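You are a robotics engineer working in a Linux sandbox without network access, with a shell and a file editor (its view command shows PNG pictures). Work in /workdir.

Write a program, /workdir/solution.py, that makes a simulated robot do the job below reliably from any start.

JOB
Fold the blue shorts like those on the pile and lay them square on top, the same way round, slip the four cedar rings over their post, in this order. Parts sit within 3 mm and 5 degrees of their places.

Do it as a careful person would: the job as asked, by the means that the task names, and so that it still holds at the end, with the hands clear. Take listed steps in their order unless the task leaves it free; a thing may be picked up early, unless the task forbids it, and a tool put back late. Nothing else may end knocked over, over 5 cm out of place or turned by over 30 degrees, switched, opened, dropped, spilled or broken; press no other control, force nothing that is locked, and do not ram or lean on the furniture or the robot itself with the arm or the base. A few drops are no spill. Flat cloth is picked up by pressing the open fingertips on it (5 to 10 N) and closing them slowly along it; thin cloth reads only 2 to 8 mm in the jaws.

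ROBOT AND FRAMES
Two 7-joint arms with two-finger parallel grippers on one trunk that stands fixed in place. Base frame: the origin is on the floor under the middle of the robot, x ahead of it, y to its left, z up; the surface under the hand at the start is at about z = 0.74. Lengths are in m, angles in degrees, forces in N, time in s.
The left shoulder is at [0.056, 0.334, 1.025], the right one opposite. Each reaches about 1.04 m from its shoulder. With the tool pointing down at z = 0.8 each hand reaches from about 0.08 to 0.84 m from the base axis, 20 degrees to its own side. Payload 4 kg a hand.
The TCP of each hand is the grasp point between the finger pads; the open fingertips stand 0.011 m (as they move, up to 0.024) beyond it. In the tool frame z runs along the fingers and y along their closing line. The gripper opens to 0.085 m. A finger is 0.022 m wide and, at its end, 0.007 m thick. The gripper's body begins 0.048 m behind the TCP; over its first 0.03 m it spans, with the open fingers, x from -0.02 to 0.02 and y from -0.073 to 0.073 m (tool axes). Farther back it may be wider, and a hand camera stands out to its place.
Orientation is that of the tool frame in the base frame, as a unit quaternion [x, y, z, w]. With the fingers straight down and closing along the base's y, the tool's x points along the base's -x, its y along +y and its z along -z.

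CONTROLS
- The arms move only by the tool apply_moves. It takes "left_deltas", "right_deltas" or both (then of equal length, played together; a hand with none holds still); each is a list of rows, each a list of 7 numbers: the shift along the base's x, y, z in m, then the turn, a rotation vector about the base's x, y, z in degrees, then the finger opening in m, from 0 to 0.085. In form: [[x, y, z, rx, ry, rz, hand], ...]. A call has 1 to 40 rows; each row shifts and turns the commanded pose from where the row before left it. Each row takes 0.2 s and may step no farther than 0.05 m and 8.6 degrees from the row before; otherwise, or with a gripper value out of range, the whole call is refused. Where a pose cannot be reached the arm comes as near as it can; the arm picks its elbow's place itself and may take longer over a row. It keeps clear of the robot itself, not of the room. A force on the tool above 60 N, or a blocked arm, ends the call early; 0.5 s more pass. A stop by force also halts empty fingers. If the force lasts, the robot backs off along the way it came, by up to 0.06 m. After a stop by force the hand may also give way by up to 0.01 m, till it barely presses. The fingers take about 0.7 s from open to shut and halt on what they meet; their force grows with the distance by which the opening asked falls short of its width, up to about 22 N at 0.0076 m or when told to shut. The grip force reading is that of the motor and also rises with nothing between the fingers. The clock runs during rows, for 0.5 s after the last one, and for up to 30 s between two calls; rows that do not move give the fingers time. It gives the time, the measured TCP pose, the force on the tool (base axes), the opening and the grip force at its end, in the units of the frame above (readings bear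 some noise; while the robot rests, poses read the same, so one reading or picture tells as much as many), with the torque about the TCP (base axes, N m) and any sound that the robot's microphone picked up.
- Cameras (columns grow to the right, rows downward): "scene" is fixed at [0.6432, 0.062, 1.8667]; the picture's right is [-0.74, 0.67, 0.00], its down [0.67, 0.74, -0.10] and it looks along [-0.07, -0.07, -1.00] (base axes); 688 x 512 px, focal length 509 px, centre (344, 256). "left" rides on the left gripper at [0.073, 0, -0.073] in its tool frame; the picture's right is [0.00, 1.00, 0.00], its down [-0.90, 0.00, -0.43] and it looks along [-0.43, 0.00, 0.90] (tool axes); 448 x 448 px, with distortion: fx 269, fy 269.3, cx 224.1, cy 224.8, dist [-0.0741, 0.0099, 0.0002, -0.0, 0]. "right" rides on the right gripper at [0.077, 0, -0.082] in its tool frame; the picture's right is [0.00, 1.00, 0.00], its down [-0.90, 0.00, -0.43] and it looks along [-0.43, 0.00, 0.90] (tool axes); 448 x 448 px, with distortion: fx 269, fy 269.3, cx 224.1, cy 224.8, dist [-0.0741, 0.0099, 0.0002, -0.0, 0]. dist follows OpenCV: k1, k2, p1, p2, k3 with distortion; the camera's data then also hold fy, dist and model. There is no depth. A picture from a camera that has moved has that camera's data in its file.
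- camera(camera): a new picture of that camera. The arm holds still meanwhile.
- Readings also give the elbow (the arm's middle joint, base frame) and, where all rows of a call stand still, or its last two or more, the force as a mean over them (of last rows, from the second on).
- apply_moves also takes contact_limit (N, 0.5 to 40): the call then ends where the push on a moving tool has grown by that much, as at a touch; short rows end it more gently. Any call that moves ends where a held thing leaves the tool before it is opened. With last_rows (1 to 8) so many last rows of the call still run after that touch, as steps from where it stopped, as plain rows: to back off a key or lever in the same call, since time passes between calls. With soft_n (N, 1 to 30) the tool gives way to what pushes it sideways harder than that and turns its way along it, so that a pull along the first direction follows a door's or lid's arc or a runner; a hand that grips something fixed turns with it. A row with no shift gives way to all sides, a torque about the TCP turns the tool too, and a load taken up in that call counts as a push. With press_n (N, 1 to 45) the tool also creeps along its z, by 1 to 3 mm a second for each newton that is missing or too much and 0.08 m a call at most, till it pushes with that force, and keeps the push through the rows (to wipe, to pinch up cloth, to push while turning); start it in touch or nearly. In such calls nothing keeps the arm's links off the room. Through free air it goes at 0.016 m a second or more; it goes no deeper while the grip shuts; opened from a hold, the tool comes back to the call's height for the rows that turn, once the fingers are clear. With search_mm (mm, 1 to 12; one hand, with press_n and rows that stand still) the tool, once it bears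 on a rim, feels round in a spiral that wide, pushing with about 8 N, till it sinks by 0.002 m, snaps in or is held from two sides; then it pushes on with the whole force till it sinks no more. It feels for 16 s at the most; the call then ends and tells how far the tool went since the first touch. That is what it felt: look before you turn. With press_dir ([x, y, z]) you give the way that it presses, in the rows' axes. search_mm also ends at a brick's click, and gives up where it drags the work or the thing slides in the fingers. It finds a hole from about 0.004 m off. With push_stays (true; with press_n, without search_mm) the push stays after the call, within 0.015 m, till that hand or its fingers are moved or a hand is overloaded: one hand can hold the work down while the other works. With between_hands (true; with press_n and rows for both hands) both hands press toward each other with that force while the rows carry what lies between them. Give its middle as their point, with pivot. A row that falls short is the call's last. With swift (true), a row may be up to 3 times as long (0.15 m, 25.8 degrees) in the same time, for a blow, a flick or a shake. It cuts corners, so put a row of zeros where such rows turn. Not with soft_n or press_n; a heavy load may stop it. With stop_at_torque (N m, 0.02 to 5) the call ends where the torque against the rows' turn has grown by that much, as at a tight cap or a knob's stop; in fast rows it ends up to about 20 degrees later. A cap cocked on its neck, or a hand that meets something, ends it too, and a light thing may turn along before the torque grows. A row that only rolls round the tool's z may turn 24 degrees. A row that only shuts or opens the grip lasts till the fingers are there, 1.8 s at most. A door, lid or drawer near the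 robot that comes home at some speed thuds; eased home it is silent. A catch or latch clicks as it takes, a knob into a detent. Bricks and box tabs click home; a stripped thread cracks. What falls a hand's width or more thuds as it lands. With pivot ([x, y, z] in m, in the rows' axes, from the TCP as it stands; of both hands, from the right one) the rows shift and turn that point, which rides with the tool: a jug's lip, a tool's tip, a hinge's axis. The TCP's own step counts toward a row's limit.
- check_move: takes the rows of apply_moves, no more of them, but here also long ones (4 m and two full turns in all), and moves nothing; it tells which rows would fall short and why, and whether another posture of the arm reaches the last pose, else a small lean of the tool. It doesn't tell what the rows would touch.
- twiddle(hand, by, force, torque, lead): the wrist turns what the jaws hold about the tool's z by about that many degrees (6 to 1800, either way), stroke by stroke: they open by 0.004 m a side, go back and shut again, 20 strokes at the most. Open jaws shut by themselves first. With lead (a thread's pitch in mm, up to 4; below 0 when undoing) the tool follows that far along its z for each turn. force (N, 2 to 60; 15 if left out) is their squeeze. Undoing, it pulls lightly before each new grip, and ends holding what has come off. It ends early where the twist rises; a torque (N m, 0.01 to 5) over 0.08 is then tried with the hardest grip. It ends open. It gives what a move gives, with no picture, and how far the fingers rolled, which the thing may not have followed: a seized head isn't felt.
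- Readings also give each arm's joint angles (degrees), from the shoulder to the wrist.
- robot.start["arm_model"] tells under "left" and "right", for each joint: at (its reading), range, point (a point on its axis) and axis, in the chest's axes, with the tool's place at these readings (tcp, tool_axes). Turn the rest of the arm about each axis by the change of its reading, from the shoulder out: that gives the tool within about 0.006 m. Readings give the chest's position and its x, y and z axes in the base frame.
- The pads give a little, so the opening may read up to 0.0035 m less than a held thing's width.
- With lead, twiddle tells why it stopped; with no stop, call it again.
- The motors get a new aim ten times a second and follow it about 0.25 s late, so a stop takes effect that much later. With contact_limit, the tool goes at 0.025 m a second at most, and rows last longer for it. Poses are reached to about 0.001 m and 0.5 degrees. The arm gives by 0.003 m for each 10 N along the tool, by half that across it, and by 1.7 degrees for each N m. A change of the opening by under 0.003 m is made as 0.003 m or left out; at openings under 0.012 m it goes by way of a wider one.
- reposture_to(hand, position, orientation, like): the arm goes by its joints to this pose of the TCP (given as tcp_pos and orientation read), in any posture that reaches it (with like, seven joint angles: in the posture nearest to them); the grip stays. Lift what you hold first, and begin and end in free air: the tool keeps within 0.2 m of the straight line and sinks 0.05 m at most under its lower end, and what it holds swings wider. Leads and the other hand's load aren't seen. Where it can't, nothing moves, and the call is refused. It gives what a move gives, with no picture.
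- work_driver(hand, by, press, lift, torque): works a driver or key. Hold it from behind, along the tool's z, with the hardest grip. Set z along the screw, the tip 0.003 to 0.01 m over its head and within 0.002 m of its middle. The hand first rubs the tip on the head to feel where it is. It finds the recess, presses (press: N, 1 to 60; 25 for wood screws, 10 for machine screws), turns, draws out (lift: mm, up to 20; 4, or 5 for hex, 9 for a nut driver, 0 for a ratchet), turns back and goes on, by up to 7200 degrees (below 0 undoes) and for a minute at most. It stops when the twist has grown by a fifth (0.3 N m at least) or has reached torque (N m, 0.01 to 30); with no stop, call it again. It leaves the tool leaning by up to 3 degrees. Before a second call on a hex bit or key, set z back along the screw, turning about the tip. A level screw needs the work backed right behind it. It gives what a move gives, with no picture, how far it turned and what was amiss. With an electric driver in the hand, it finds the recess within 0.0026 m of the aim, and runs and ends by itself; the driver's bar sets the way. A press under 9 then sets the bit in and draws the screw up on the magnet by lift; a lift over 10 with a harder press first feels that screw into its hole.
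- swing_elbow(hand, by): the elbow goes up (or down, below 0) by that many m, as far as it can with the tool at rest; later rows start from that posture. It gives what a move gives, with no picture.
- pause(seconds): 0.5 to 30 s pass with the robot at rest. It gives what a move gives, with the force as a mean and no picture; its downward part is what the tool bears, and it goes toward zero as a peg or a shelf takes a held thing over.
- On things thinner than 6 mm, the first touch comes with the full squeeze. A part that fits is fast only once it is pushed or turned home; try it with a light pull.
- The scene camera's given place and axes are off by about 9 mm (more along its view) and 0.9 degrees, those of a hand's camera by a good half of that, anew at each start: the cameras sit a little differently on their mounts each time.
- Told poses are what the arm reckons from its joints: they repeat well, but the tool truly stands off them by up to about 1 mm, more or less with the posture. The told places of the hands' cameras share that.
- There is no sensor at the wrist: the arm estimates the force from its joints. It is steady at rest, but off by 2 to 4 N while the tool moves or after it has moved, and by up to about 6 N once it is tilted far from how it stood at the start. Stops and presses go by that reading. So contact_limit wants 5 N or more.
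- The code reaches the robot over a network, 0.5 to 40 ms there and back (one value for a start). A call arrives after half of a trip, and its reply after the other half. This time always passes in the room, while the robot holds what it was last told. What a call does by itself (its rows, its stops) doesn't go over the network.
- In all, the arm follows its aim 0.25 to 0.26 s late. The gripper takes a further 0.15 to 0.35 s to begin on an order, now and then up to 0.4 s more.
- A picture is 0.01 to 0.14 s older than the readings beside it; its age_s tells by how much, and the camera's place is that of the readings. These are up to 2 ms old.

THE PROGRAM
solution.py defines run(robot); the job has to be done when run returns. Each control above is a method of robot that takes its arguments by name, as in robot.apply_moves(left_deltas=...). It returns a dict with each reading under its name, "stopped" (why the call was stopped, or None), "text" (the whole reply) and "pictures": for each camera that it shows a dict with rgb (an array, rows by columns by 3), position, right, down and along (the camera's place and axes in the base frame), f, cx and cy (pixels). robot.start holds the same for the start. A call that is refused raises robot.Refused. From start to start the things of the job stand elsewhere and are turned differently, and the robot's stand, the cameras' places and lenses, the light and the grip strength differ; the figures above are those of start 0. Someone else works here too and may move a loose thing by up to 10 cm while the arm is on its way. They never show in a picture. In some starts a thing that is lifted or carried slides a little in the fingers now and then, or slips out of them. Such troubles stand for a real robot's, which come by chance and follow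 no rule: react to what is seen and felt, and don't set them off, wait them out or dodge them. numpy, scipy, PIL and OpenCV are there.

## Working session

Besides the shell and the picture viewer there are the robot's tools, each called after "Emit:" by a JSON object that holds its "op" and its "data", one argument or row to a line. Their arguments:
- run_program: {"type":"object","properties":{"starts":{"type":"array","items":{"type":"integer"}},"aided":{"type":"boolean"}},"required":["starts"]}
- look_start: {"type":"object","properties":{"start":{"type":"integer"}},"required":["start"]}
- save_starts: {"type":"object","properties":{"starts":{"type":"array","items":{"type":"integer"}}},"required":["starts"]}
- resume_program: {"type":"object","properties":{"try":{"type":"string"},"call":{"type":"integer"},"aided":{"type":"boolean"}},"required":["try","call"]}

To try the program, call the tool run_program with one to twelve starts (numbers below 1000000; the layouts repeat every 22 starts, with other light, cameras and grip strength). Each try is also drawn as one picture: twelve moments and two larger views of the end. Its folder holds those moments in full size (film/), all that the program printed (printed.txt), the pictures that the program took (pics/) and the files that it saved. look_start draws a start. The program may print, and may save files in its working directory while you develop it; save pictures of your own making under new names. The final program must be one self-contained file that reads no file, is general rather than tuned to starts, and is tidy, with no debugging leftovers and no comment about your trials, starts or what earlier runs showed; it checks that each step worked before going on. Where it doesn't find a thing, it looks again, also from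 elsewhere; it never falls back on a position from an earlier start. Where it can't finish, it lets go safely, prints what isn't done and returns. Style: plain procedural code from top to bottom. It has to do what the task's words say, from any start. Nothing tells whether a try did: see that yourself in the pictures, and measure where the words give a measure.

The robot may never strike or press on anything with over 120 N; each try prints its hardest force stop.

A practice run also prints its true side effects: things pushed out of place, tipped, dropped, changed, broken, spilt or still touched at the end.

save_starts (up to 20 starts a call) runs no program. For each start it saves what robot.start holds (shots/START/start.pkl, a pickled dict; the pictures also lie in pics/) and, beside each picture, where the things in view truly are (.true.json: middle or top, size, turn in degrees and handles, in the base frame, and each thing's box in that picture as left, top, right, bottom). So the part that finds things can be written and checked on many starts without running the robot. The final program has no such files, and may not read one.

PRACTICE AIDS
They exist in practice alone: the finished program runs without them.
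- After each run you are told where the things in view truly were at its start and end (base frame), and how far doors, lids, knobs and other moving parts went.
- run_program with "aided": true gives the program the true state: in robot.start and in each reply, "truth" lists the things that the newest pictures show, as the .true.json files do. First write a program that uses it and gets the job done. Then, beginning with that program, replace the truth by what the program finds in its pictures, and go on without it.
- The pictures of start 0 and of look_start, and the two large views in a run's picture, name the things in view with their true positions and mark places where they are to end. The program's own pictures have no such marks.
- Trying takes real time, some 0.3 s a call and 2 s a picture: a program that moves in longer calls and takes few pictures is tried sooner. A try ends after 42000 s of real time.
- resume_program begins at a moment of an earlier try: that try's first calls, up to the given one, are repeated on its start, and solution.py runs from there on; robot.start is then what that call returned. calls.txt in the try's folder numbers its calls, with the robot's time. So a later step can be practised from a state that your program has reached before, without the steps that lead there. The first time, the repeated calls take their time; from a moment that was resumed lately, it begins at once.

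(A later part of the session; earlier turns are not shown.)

View /workdir/v/a.png

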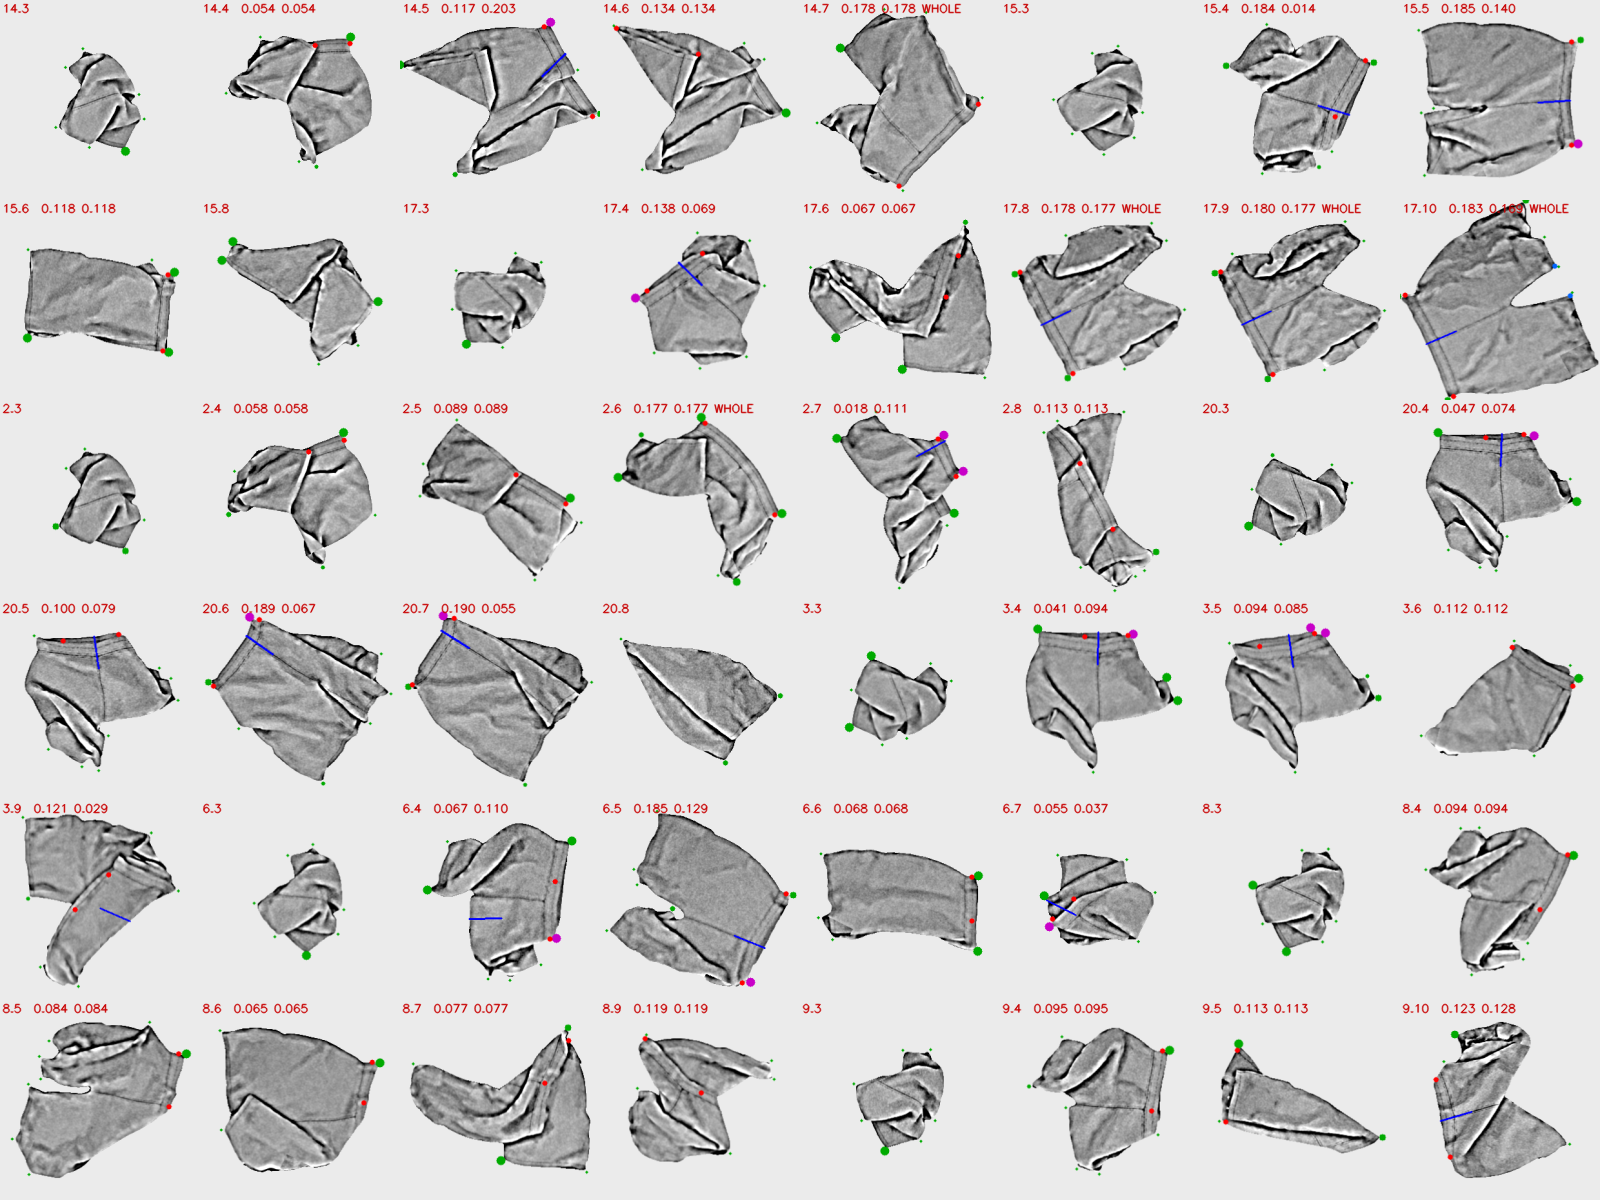

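```bash
cd /workdir && ls && wc -l src/* && cat all.sh && cat src/m.py src/c.py
```

```text
all.sh
cache
cloth.py
fake.py
jit.py
lab.py
lay.py
log.txt
mk.sh
mont.py
mos.py
pics
piles.pkl
plans.py
real.py
runs
shots
show.py
sim.py
solution.py
src
src_018
start0
t1.py
t2.py
t3.py
t4.py
t5.py
t6.py
tab.py
util.py
v
views.py
world.py
x1.py
x2.py
x3.py
x4.py
    45 src/a1.py
    56 src/base0.py
    68 src/base1.py
    22 src/base2.py
   192 src/c.py
    69 src/d.py
    13 src/e1.py
    23 src/e2.py
    15 src/e3.py
    20 src/e4.py
    27 src/e5.py
    31 src/e6.py
    33 src/e7.py
    43 src/e8.py
   131 src/e9.py
   400 src/f.py
   128 src/l.py
   256 src/m.py
   162 src/p.py
   210 src/r.py
   119 src/s.py
     7 src/v1.py
    20 src/z.py
  2090 total
#!/bin/bash
cd /workdir; ./mk.sh src/m.py src/p.py src/c.py src/s.py src/r.py src/l.py src/f.py src/z.py "$@"
"""Fold the shorts like those on the pile, lay them on top, then slip the cedar rings over their post."""
import cv2
import numpy as np
from scipy.ndimage import gaussian_filter1d
from scipy.optimize import least_squares, minimize
from scipy.spatial.transform import Rotation

UP = np.array([0.0, 0.0, 1.0])
HANDS = ("left", "right")
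SIDE = {"left": 1, "right": -1}
UPPER_ARM, FOREARM, WRIST = 0.4208, 0.3143, 0.3095
OPEN, HOVER = 0.085, 0.16
TABLE, TABLE_LENGTH, TABLE_DEPTH = 0.74, 1.6, 0.72
RING_RADIUS, RING_THICKNESS, POST_RADIUS, POST_HEIGHT = 0.021, 0.015, 0.042, 0.085
WAIST, LENGTH, FOLDED_LENGTH, FOLDED_WIDTH, PILE_HEIGHT = 0.36, 0.465, 0.26, 0.294, 0.032
# Outlines as (ahead, to the right): the shorts folded once, from the waist; folded twice, and the pile, from the cross fold.
HALVED = np.array([(0, 0), (0.465, 0.05), (0.465, 0.293), (0.27, 0.265), (0.13, 0.229), (0.04, 0.182), (0, 0.18)])
FOLDED = np.array([(0, 0.028), (0.26, 0), (0.26, 0.18), (0.22, 0.183), (0.19, 0.203), (0.19, 0.294), (0, 0.266)])
PILE = np.array([(0, 0), (0.26, 0), (0.258, 0.184), (0.221, 0.186), (0.19, 0.204), (0.191, 0.278),
                 (0.178, 0.28), (0.178, 0.294), (0.04, 0.282), (0, 0.272)])
CELL, STEPS = 0.002, 30
now = {}


# ---------------------------------------------------------------- geometry

def unit(v):
    return v / np.maximum(np.linalg.norm(v, axis=-1, keepdims=True), 1e-9)


def way(degrees):
    angle = np.radians(degrees)
    return np.stack([np.cos(angle), np.sin(angle), 0 * angle], -1)


def heading(v):
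    return np.degrees(np.arctan2(v[..., 1], v[..., 0]))


def wrap(degrees):
    return (degrees + 180) % 360 - 180


def at(p, z=0.0):
    return p * [1, 1, 0] + z * UP


def leftward(v):
    return np.cross(UP, v)


def dot(a, b):
    return (a * b).sum(-1)


def span(a, b):
    return np.linalg.norm(at(a - b), axis=-1)


def over(value, limit):
    return np.maximum(value - limit, 0)


def frame(z, x):
    z = unit(z)
    x = unit(x - z * (x @ z))
    return Rotation.from_matrix(np.stack([x, np.cross(z, x), z], 1))


def turn(axis, degrees):
    return Rotation.from_rotvec(unit(np.asarray(axis, float)) * np.radians(degrees))


def depth_in(points, origin, ahead, lengthwise, leftwise):
    """How deep points lie in a level rectangle, given by its ranges ahead of and to the left of an origin."""
    a, b = dot(points - origin, ahead), dot(points - origin, leftward(ahead))
    return over(np.min([a - lengthwise[0], lengthwise[1] - a, b - leftwise[0], leftwise[1] - b], 0), 0)


# ---------------------------------------------------------------- arms

def shoulder(hand):
    return now["shoulder"][hand]


def other(hand):
    return "right" if hand == "left" else "left"


def nearest(*points):
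    return min(HANDS, key=lambda hand: max(span(p, shoulder(hand)) for p in points))


def position(hand):
    return np.array(now["reading"][hand + "_tcp_pos"])


def orientation(hand):
    return Rotation.from_quat(now["reading"][hand + "_orientation"])


def gap(hand):
    return now["reading"][hand + "_finger_gap"]


def elbow_for(wrist):
    """The raised elbow for a wrist, both measured from the shoulder."""
    reach = np.clip(np.linalg.norm(wrist, axis=-1, keepdims=True), 0.2, UPPER_ARM + FOREARM - 0.001)
    along = unit(wrist)
    base = (UPPER_ARM ** 2 - FOREARM ** 2 + reach ** 2) / (2 * reach)
    return base * along + np.sqrt(UPPER_ARM ** 2 - base ** 2) * unit(UP - along * along[..., 2:])


def slack(hand, p, rotation):
    """How far (m) a pose of the tool is inside the arm's limits."""
    z = rotation.apply(UP)
    wrist = p - WRIST * z - shoulder(hand)
    reach = np.linalg.norm(wrist)
    bend = np.degrees(np.arccos(np.clip(unit(wrist - elbow_for(wrist)) @ z, -1, 1)))
    return min(UPPER_ARM + FOREARM - 0.012 - reach, reach - 0.27, (110 - bend) / 300)


def posture(hand, p, rotation):
    """Joint angles for a pose, with the elbow up."""
    wrist = p - WRIST * rotation.apply(UP) - shoulder(hand)
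    upper, fore = unit(elbow_for(wrist)), unit(wrist - elbow_for(wrist))
    bend = np.degrees(np.arccos(upper @ fore))
    upper_frame = frame(upper, fore)
    hand_frame = (upper_frame * turn([0, 1, 0], bend)).inv() * rotation * turn(UP, 180)
    angles = []
    for joint in (upper_frame, hand_frame):
        a, b, c = joint.as_euler("ZYZ", degrees=True)
        angles.append((wrap(a + 180), -b, wrap(c + 180)) if abs(c if joint is upper_frame else a) > 90 else (a, b, c))
    (a, b, c), (d, e, f) = angles
    return [float(q) for q in (-SIDE[hand] * a, b, SIDE[hand] * c, bend, SIDE[hand] * d, e, SIDE[hand] * f)]


def lean_needed(hand, p, rotation, axis, most=110):
    """The least turn of the tool about an axis with which the arm reaches p."""
    options = []
    for lean in sorted(range(-50, most + 1, 2), key=abs):
        options.append((slack(hand, p, turn(axis, lean) * rotation), lean))
        if options[-1][0] > 0:
            break
    return max(options)[1]


def reaching(hand, p, rotation):
    """The rotation, tipped away from the shoulder or toward it as far as the reach needs."""
    axis = np.cross(rotation.apply(UP), p - shoulder(hand))
    return turn(axis, lean_needed(hand, p, rotation, axis)) * rotation


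def upright(yaw):
    """Fingers straight down, with the camera on the side of this heading."""
    return frame(-UP, way(yaw))


def level(hand, p, closing, least=0):
    """Fingers that close level along a direction, the camera outward, leaning as far as the reach needs."""
    toward = leftward(closing) * (1 if leftward(closing) @ (p - shoulder(hand)) >= 0 else -1)
    axis, rotation = -leftward(toward), upright(heading(toward))
    return turn(axis, max(least, lean_needed(hand, p, rotation, axis, 64))) * rotation


def lean_of(rotation):
    return np.degrees(np.arccos(np.clip(-rotation.apply(UP)[2], -1, 1)))


def yaw_of(rotation):
    return heading((turn(np.cross(rotation.apply(UP), -UP), lean_of(rotation)) * rotation).apply([1, 0, 0]))


def outward(hand, p):
    return heading(p - shoulder(hand))


def tip_length(opening):
    """How far the fingertips stand beyond the TCP."""
    return 0.024 - 0.93 * (0.057 - np.sqrt(0.057 ** 2 - (opening / 2 - 0.005) ** 2))


def tip_offset(rotation, opening):
    """From the TCP to the lowest point of the fingertips, midway between them."""
    x, _, z = rotation.as_matrix().T
    return z * tip_length(opening) - x * 0.010 * np.clip(4 * x[2], -1, 1)


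def hangs_below(rotation, opening):
    """How far the lowest of fingertips, knuckles and camera lies under the TCP."""
    parts = [(0.011, opening / 2 + 0.007, tip_length(opening)), (0.02, 0.063 + 0.12 * opening, -0.048)]
    corners = [(sx * x, sy * y, z) for x, y, z in parts for sx in (1, -1) for sy in (1, -1)]
    return -rotation.apply(corners + [(0.11, 0.03, -0.065), (0.11, -0.03, -0.065)])[:, 2].min()


def move(ways, step=0.048, **options):
    """Play waypoints (position, rotation, opening, least rows) for one or both hands. None keeps a value."""
    last = {h: (position(h), orientation(h), now["opening"][h]) for h in ways}
    rows = {h: [] for h in ways}
    for points in zip(*ways.values()):
        count, steps = 1, {}
        for h, point in zip(ways, points):
            point = (*point, None, None, None)
            goal = [old if new is None else new for old, new in zip(last[h], point)]
            shift, roll = goal[0] - last[h][0], (goal[1] * last[h][1].inv()).as_rotvec(degrees=True)
            count = max(count, np.linalg.norm(shift) / step, np.linalg.norm(roll) / 8.4, point[3] or 1)
            steps[h], last[h] = (shift, roll, last[h][2], goal[2]), goal
        count = int(np.ceil(count))
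        for h, (shift, roll, first, final) in steps.items():
            for opening in np.linspace(first, final, count + 1)[1:]:
                rows[h].append([float(v) for v in (*shift / count, *roll / count, opening)])
    for first in range(0, len(rows[h]), 40):
        part = {h: rows[h][first:first + 40] for h in ways}
        now["reading"] = now["robot"].apply_moves(**{h + "_deltas": part[h] for h in ways}, **options)
        now["opening"].update({h: part[h][-1][6] for h in ways})
        if now["reading"]["stopped"]:
            return False
    return all(np.linalg.norm(position(h) - last[h][0]) < 0.025 for h in ways)


def go(hand, p=None, rotation=None, opening=None, rows=None, **options):
    return move({hand: [(p, rotation, opening, rows)]}, **options)


def rise(hand):
    """Take an empty hand straight up to where it can travel, and open it."""
    p = at(position(hand), max(position(hand)[2], TABLE + HOVER))
    if p[2] > position(hand)[2] + 0.025 or now["opening"][hand] < OPEN:
        go(hand, p, reaching(hand, p, orientation(hand)), OPEN)


def travel(hand, p, rotation):
    """Bring an empty hand through free air to a pose, in the usual posture."""
    robot = now["robot"]
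    rise(hand)
    try:
        now["reading"] = robot.reposture_to(hand=hand, position=[float(v) for v in p],
                                            orientation=[float(v) for v in rotation.as_quat()],
                                            like=posture(hand, p, rotation))
    except robot.Refused:
        go(hand, p, rotation)
    return np.linalg.norm(position(hand) - p) < 0.01


def rest(hand):
    p = shoulder(hand) + 0.40 * way(35 * SIDE[hand])
    if np.linalg.norm(position(hand) - p) > 0.01:
        travel(hand, p, upright(35 * SIDE[hand]))


def begin(robot):
    start = robot.start
    now.update(robot=robot, reading=start, opening={}, shoulder={}, mount={c: np.zeros(6) for c in start["pictures"]})
    for hand in HANDS:
        now["shoulder"][hand] = np.add(start["chest position"], start["arm_model"][hand]["point"][1])
        now["opening"][hand] = OPEN


# ---------------------------------------------------------------- seeing the cloth

def sample(view, name, points):
    cells = np.atleast_2d((points[..., :2] - view["points"][0, 0, :2]) / CELL).astype(np.float32)
    return cv2.remap(view[name].astype(np.float32), cells[..., 1], cells[..., 0], cv2.INTER_LINEAR,
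                     borderMode=cv2.BORDER_REPLICATE).reshape(points.shape[:-1])


def evenly(points, step):
    """Evenly spaced points round a closed line."""
    points = np.vstack([points, points[:1]])
    run = np.r_[0, np.cumsum(np.linalg.norm(np.diff(points, axis=0), axis=1))]
    return np.stack([np.interp(np.arange(0, run[-1], step), run, column) for column in points.T], 1)


def read_cloth(points, rgb, part):
    """What later steps want to know of a piece of cloth; its edge runs anticlockwise."""
    contour = max(cv2.findContours(part.astype(np.uint8), cv2.RETR_EXTERNAL, cv2.CHAIN_APPROX_NONE)[0], key=len)
    mask = cv2.fillPoly(np.zeros(part.shape, np.uint8), [contour], 1)
    edge = gaussian_filter1d(points[contour[:, 0, 1], contour[:, 0, 0]], 1, axis=0, mode="wrap")
    edge = edge if np.cross(edge, np.roll(edge, -1, 0))[:, 2].sum() > 0 else edge[::-1]
    distance = cv2.distanceTransform(1 - mask, cv2.DIST_L2, 5) - cv2.distanceTransform(mask, cv2.DIST_L2, 5)
    return dict(points=points, rgb=rgb, mask=mask, edge=evenly(edge, CELL), middle=points[mask > 0].mean(0),
                area=mask.sum() * CELL ** 2, distance=cv2.GaussianBlur(distance, (0, 0), 1) * CELL,
                shade=np.log(cv2.GaussianBlur(rgb.sum(-1), (0, 0), 0.5) + 20))


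def look(centre, height=0.55, thickness=0.005, pile=False):
    """The cloth near a point, pieced together from as many pictures as it needs. The pile is left out unless asked for."""
    points = grid(at(centre, TABLE + thickness), 0.6, CELL)
    rgb, known, cloth = np.zeros(points.shape, np.float32), np.zeros(points.shape[:2], bool), np.zeros(points.shape[:2], bool)
    target = centre
    for attempt in range(5):
        picture = glance(nearest(target), at(target, TABLE), height)
        colour, seen = colours(picture, points)
        fresh = seen & ~known
        found = blue(colour) & blue(colours(picture, at(points, TABLE + 0.002))[0]) & (off_table(points, -0.03) == 0)
        if not pile:
            eye, _ = mounted(picture)
            behind = points + (eye - points) * (PILE_HEIGHT - thickness) / (eye[2] - TABLE - thickness)
            found &= (on_pile(points, 0.012) == 0) & (on_pile(behind, 0.012) == 0)
        rgb[fresh], cloth[fresh], known = colour[fresh], found[fresh], known | seen
        parts = blobs(opened(cloth, 0.004, CELL), 0.008 / CELL ** 2)
        if not parts:
            return None
        part = min(parts, key=lambda part: span(points[part], centre).min()) if pile else parts[0]
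        unseen = blobs((cv2.dilate(part.astype(np.uint8), disk(0.006, CELL)) > 0) & ~known, 20)
        if not unseen:
            break
        target = points[unseen[0]].mean(0)
    return read_cloth(points, rgb, part)


def placed(shape, origin, ahead):
    return origin + shape[:, :1] * ahead - shape[:, 1:] * leftward(ahead)


def fit_shape(view, shape, headings):
    """Where an outline fits the cloth best: its origin, its direction, and how far the two edges lie apart at most."""
    rim = evenly(shape, 0.004)

    def misfit(pose):
        return np.hypot(sample(view, "distance", placed(rim, at(pose), way(pose[2]))), 0.003).sum()

    fits = []
    for angle in headings:
        pose = at(view["middle"] - placed(rim, 0, way(angle)).mean(0), angle)
        simplex = pose + np.vstack([np.zeros(3), np.diag([0.015, 0.015, 8])])
        fits.append(minimize(misfit, pose, method="Nelder-Mead", options=dict(initial_simplex=simplex, xatol=0.02, fatol=1e-4)))
    pose = min(fits, key=lambda fit: fit.fun).x
    origin, ahead = at(pose, TABLE), way(pose[2])
    apart = span(view["edge"][::3, None], placed(rim, origin, ahead))
    return origin, ahead, max(apart.min(0).max(), apart.min(1).max())


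def bends(edge, reach):
    """How sharply the edge turns at each point: above zero at corners, below in notches."""
    n = int(reach / CELL)
    before, after = edge - np.roll(edge, n, 0), np.roll(edge, -n, 0) - edge
    return np.degrees(np.arctan2(np.cross(before, after)[:, 2], dot(before, after)))


def inwards(edge):
    return unit(leftward(np.roll(edge, -12, 0) - np.roll(edge, 12, 0)))


def leave(view, start, direction):
    """Where a line from a point on the cloth leaves it."""
    line = start + np.arange(0, 0.6, 0.001)[:, None] * direction
    return line[np.argmax(sample(view, "distance", line) > 0)]


def stitching(view, points, across):
    """How much each point looks like part of a thin dark line, with cloth equally bright on both sides."""
    middle = sample(view, "shade", points)
    a, b = (sample(view, "shade", points + side * 0.005 * across) for side in (1, -1))
    return np.clip((np.minimum(a, b) - middle - 0.25 * abs(a - b)) / 0.05, -0.3, 1) * (np.maximum(a, b) - middle < 0.35)


def best_path(gain):
    """The rows and columns of the smooth path down a table of gains that has the greatest sum, and that sum."""
    total, came = np.zeros(gain.shape), np.zeros(gain.shape, int)
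    for k in range(1, len(gain)):
        options = [0 * total[k], np.roll(total[k - 1], 1) - 0.4, total[k - 1], np.roll(total[k - 1], -1) - 0.4]
        came[k], total[k] = np.argmax(options, 0), np.max(options, 0) + gain[k]
    path = [np.unravel_index(total.argmax(), total.shape)]
    while came[path[-1]]:
        path.append((path[-1][0] - 1, (path[-1][1] + came[path[-1]] - 2) % gain.shape[1]))
    return tuple(np.transpose(path[::-1])), total.max()


def find_band(view):
    """Points along the waistband's inner seam, with the band on their left. A second seam runs down its middle."""
    best, steps = (6, None), np.arange(-0.38, 0.38, CELL)
    for along in way(np.arange(0, 360, 15)):
        points = view["middle"] + steps[:, None, None] * along + steps[:, None] * leftward(along)
        inside = sample(view, "distance", points) < -0.001
        line = cv2.blur(stitching(view, points, leftward(along)) * inside, (1, 5))
        near = cv2.dilate(line, np.ones((1, 3)))
        gain = np.minimum(line, 0.6) + np.minimum(np.roll(near, -10, 1), np.clip(line, 0, 0.35)) - 0.3
        gain -= 0.6 * over(np.roll(near, 10, 1), 0.2) + ~(inside & np.roll(inside, -14, 1)) + 0.25 * np.roll(inside, -40, 1)
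        path, total = best_path(gain[::2])
        best = max(best, (total, points[::2][path]), key=lambda found: found[0])
    return None if best[1] is None else gaussian_filter1d(best[1], 2, axis=0, mode="nearest")


def find_waist(view):
    """The visible waistband, or None: its ends, each with its direction and length from the middle seam, and that seam.

    Where the middle seam is hidden, the lengths count from the middle of the visible part.
    """
    seam = find_band(view)
    if seam is None or len(seam) < 20:
        return None
    along = unit(gaussian_filter1d(np.gradient(seam, axis=0), 8, axis=0))
    run, ends = np.r_[0, np.cumsum(span(seam[1:], seam[:-1]))], []
    for k, inner, sense in ((0, 8, -1), (-1, -9, 1)):
        direction, out = sense * along[inner], leftward(along[inner])
        beyond = (leave(view, seam[inner] + 0.024 * out, direction) - seam[k]) @ direction
        beyond = beyond if beyond < 0.075 else 0.012
        ends.append(dict(point=seam[k] + beyond * direction + 0.021 * out, along=direction, run=run[k] + sense * beyond))
    downs = way(heading(along) - 90 + np.arange(-21, 21.1, 1.5)[:, None])[:, :, None]
    scores = np.array([[stitching(view, (seam + shift * along)[:, None] + np.arange(0.01, 0.12, CELL)[:, None] * down, leftward(down)).mean(1)
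                        for shift in (0, CELL)] for down in downs]).max(1)
    scores *= np.max([abs(run - end["run"]) for end in ends], 0) < 0.58 * WAIST
    angle, k = np.unravel_index(scores.argmax(), scores.shape)
    middle = run[k] if scores.max() > 0.35 else (ends[0]["run"] + ends[1]["run"]) / 2
    for end in ends:
        end["length"] = abs(end["run"] - middle)
    down = downs[angle, k, 0]
    return dict(ends=ends, seam=(leave(view, seam[k], -down), down) if scores.max() > 0.35 else None,
                whole=all(0.44 * WAIST < end["length"] < 0.58 * WAIST for end in ends))


def find_corners(view, waist):
    """The corners of the outline: point, way inward, and how likely (-1 to 1) it is a sewn corner rather than a fold."""
    edge = view["edge"]
    sharp = gaussian_filter1d(bends(edge, 0.025), 2, mode="wrap")
    peaks = (sharp > 35) & (sharp >= np.max([np.roll(sharp, k) for k in range(-15, 16)], 0)) & (on_pile(edge, 0.03) == 0)
    smooth = gaussian_filter1d(edge, 3, axis=0, mode="wrap")
    inward = unit(leftward(np.roll(smooth, -5, 0) - np.roll(smooth, 5, 0)))[:, None]
    line = stitching(view, smooth[:, None] + np.arange(0.013, 0.029, 0.001)[:, None] * inward, inward)
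    hem = gaussian_filter1d(line, 8, axis=0, mode="wrap").max(1)
    found = []
    for k in np.flatnonzero(peaks) if peaks.sum() > 2 else range(0, len(edge), 60):
        sewn = np.clip((max(hem[k - 18], hem[(k + 18) % len(edge)]) - 0.1) / 0.2, 0, 1) * (sharp[k] > 50)
        for end in waist["ends"] if waist and waist["seam"] else []:
            if span(end["point"], edge[k]) < 0.05:
                sewn = 0.7 if end["length"] > 0.44 * WAIST else -1
        found.append((edge[k], inwards(edge)[k], sewn))
    return found


def find_legs(view, middle, down):
    """The inner corners of both hems, left and right of the middle seam, if the legs lie flat. Or None."""
    edge = view["edge"]
    along, across = (edge - middle) @ down, (edge - middle) @ leftward(down)
    crotch = np.argmin(along + 2 * abs(across) + (along < 0.2))
    if along[crotch] > LENGTH - 0.03 or abs(across[crotch]) > 0.07:
        return None
    found = []
    for side in (1, -1):
        run = (crotch + side * np.arange(130)) % len(edge)
        corner = run[np.argmax(along[run] - side * across[run])]
        hem = unit(edge[(corner + side * 50) % len(edge)] - edge[corner])
        if not LENGTH - 0.05 < along[corner] < LENGTH + 0.03 or hem @ leftward(down) * side < 0.8:
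            return None
        found.append(edge[corner])
    apart = found[0] - found[1]
    return found if apart @ leftward(down) < 0.14 and abs(apart @ down) < 0.035 else None
```

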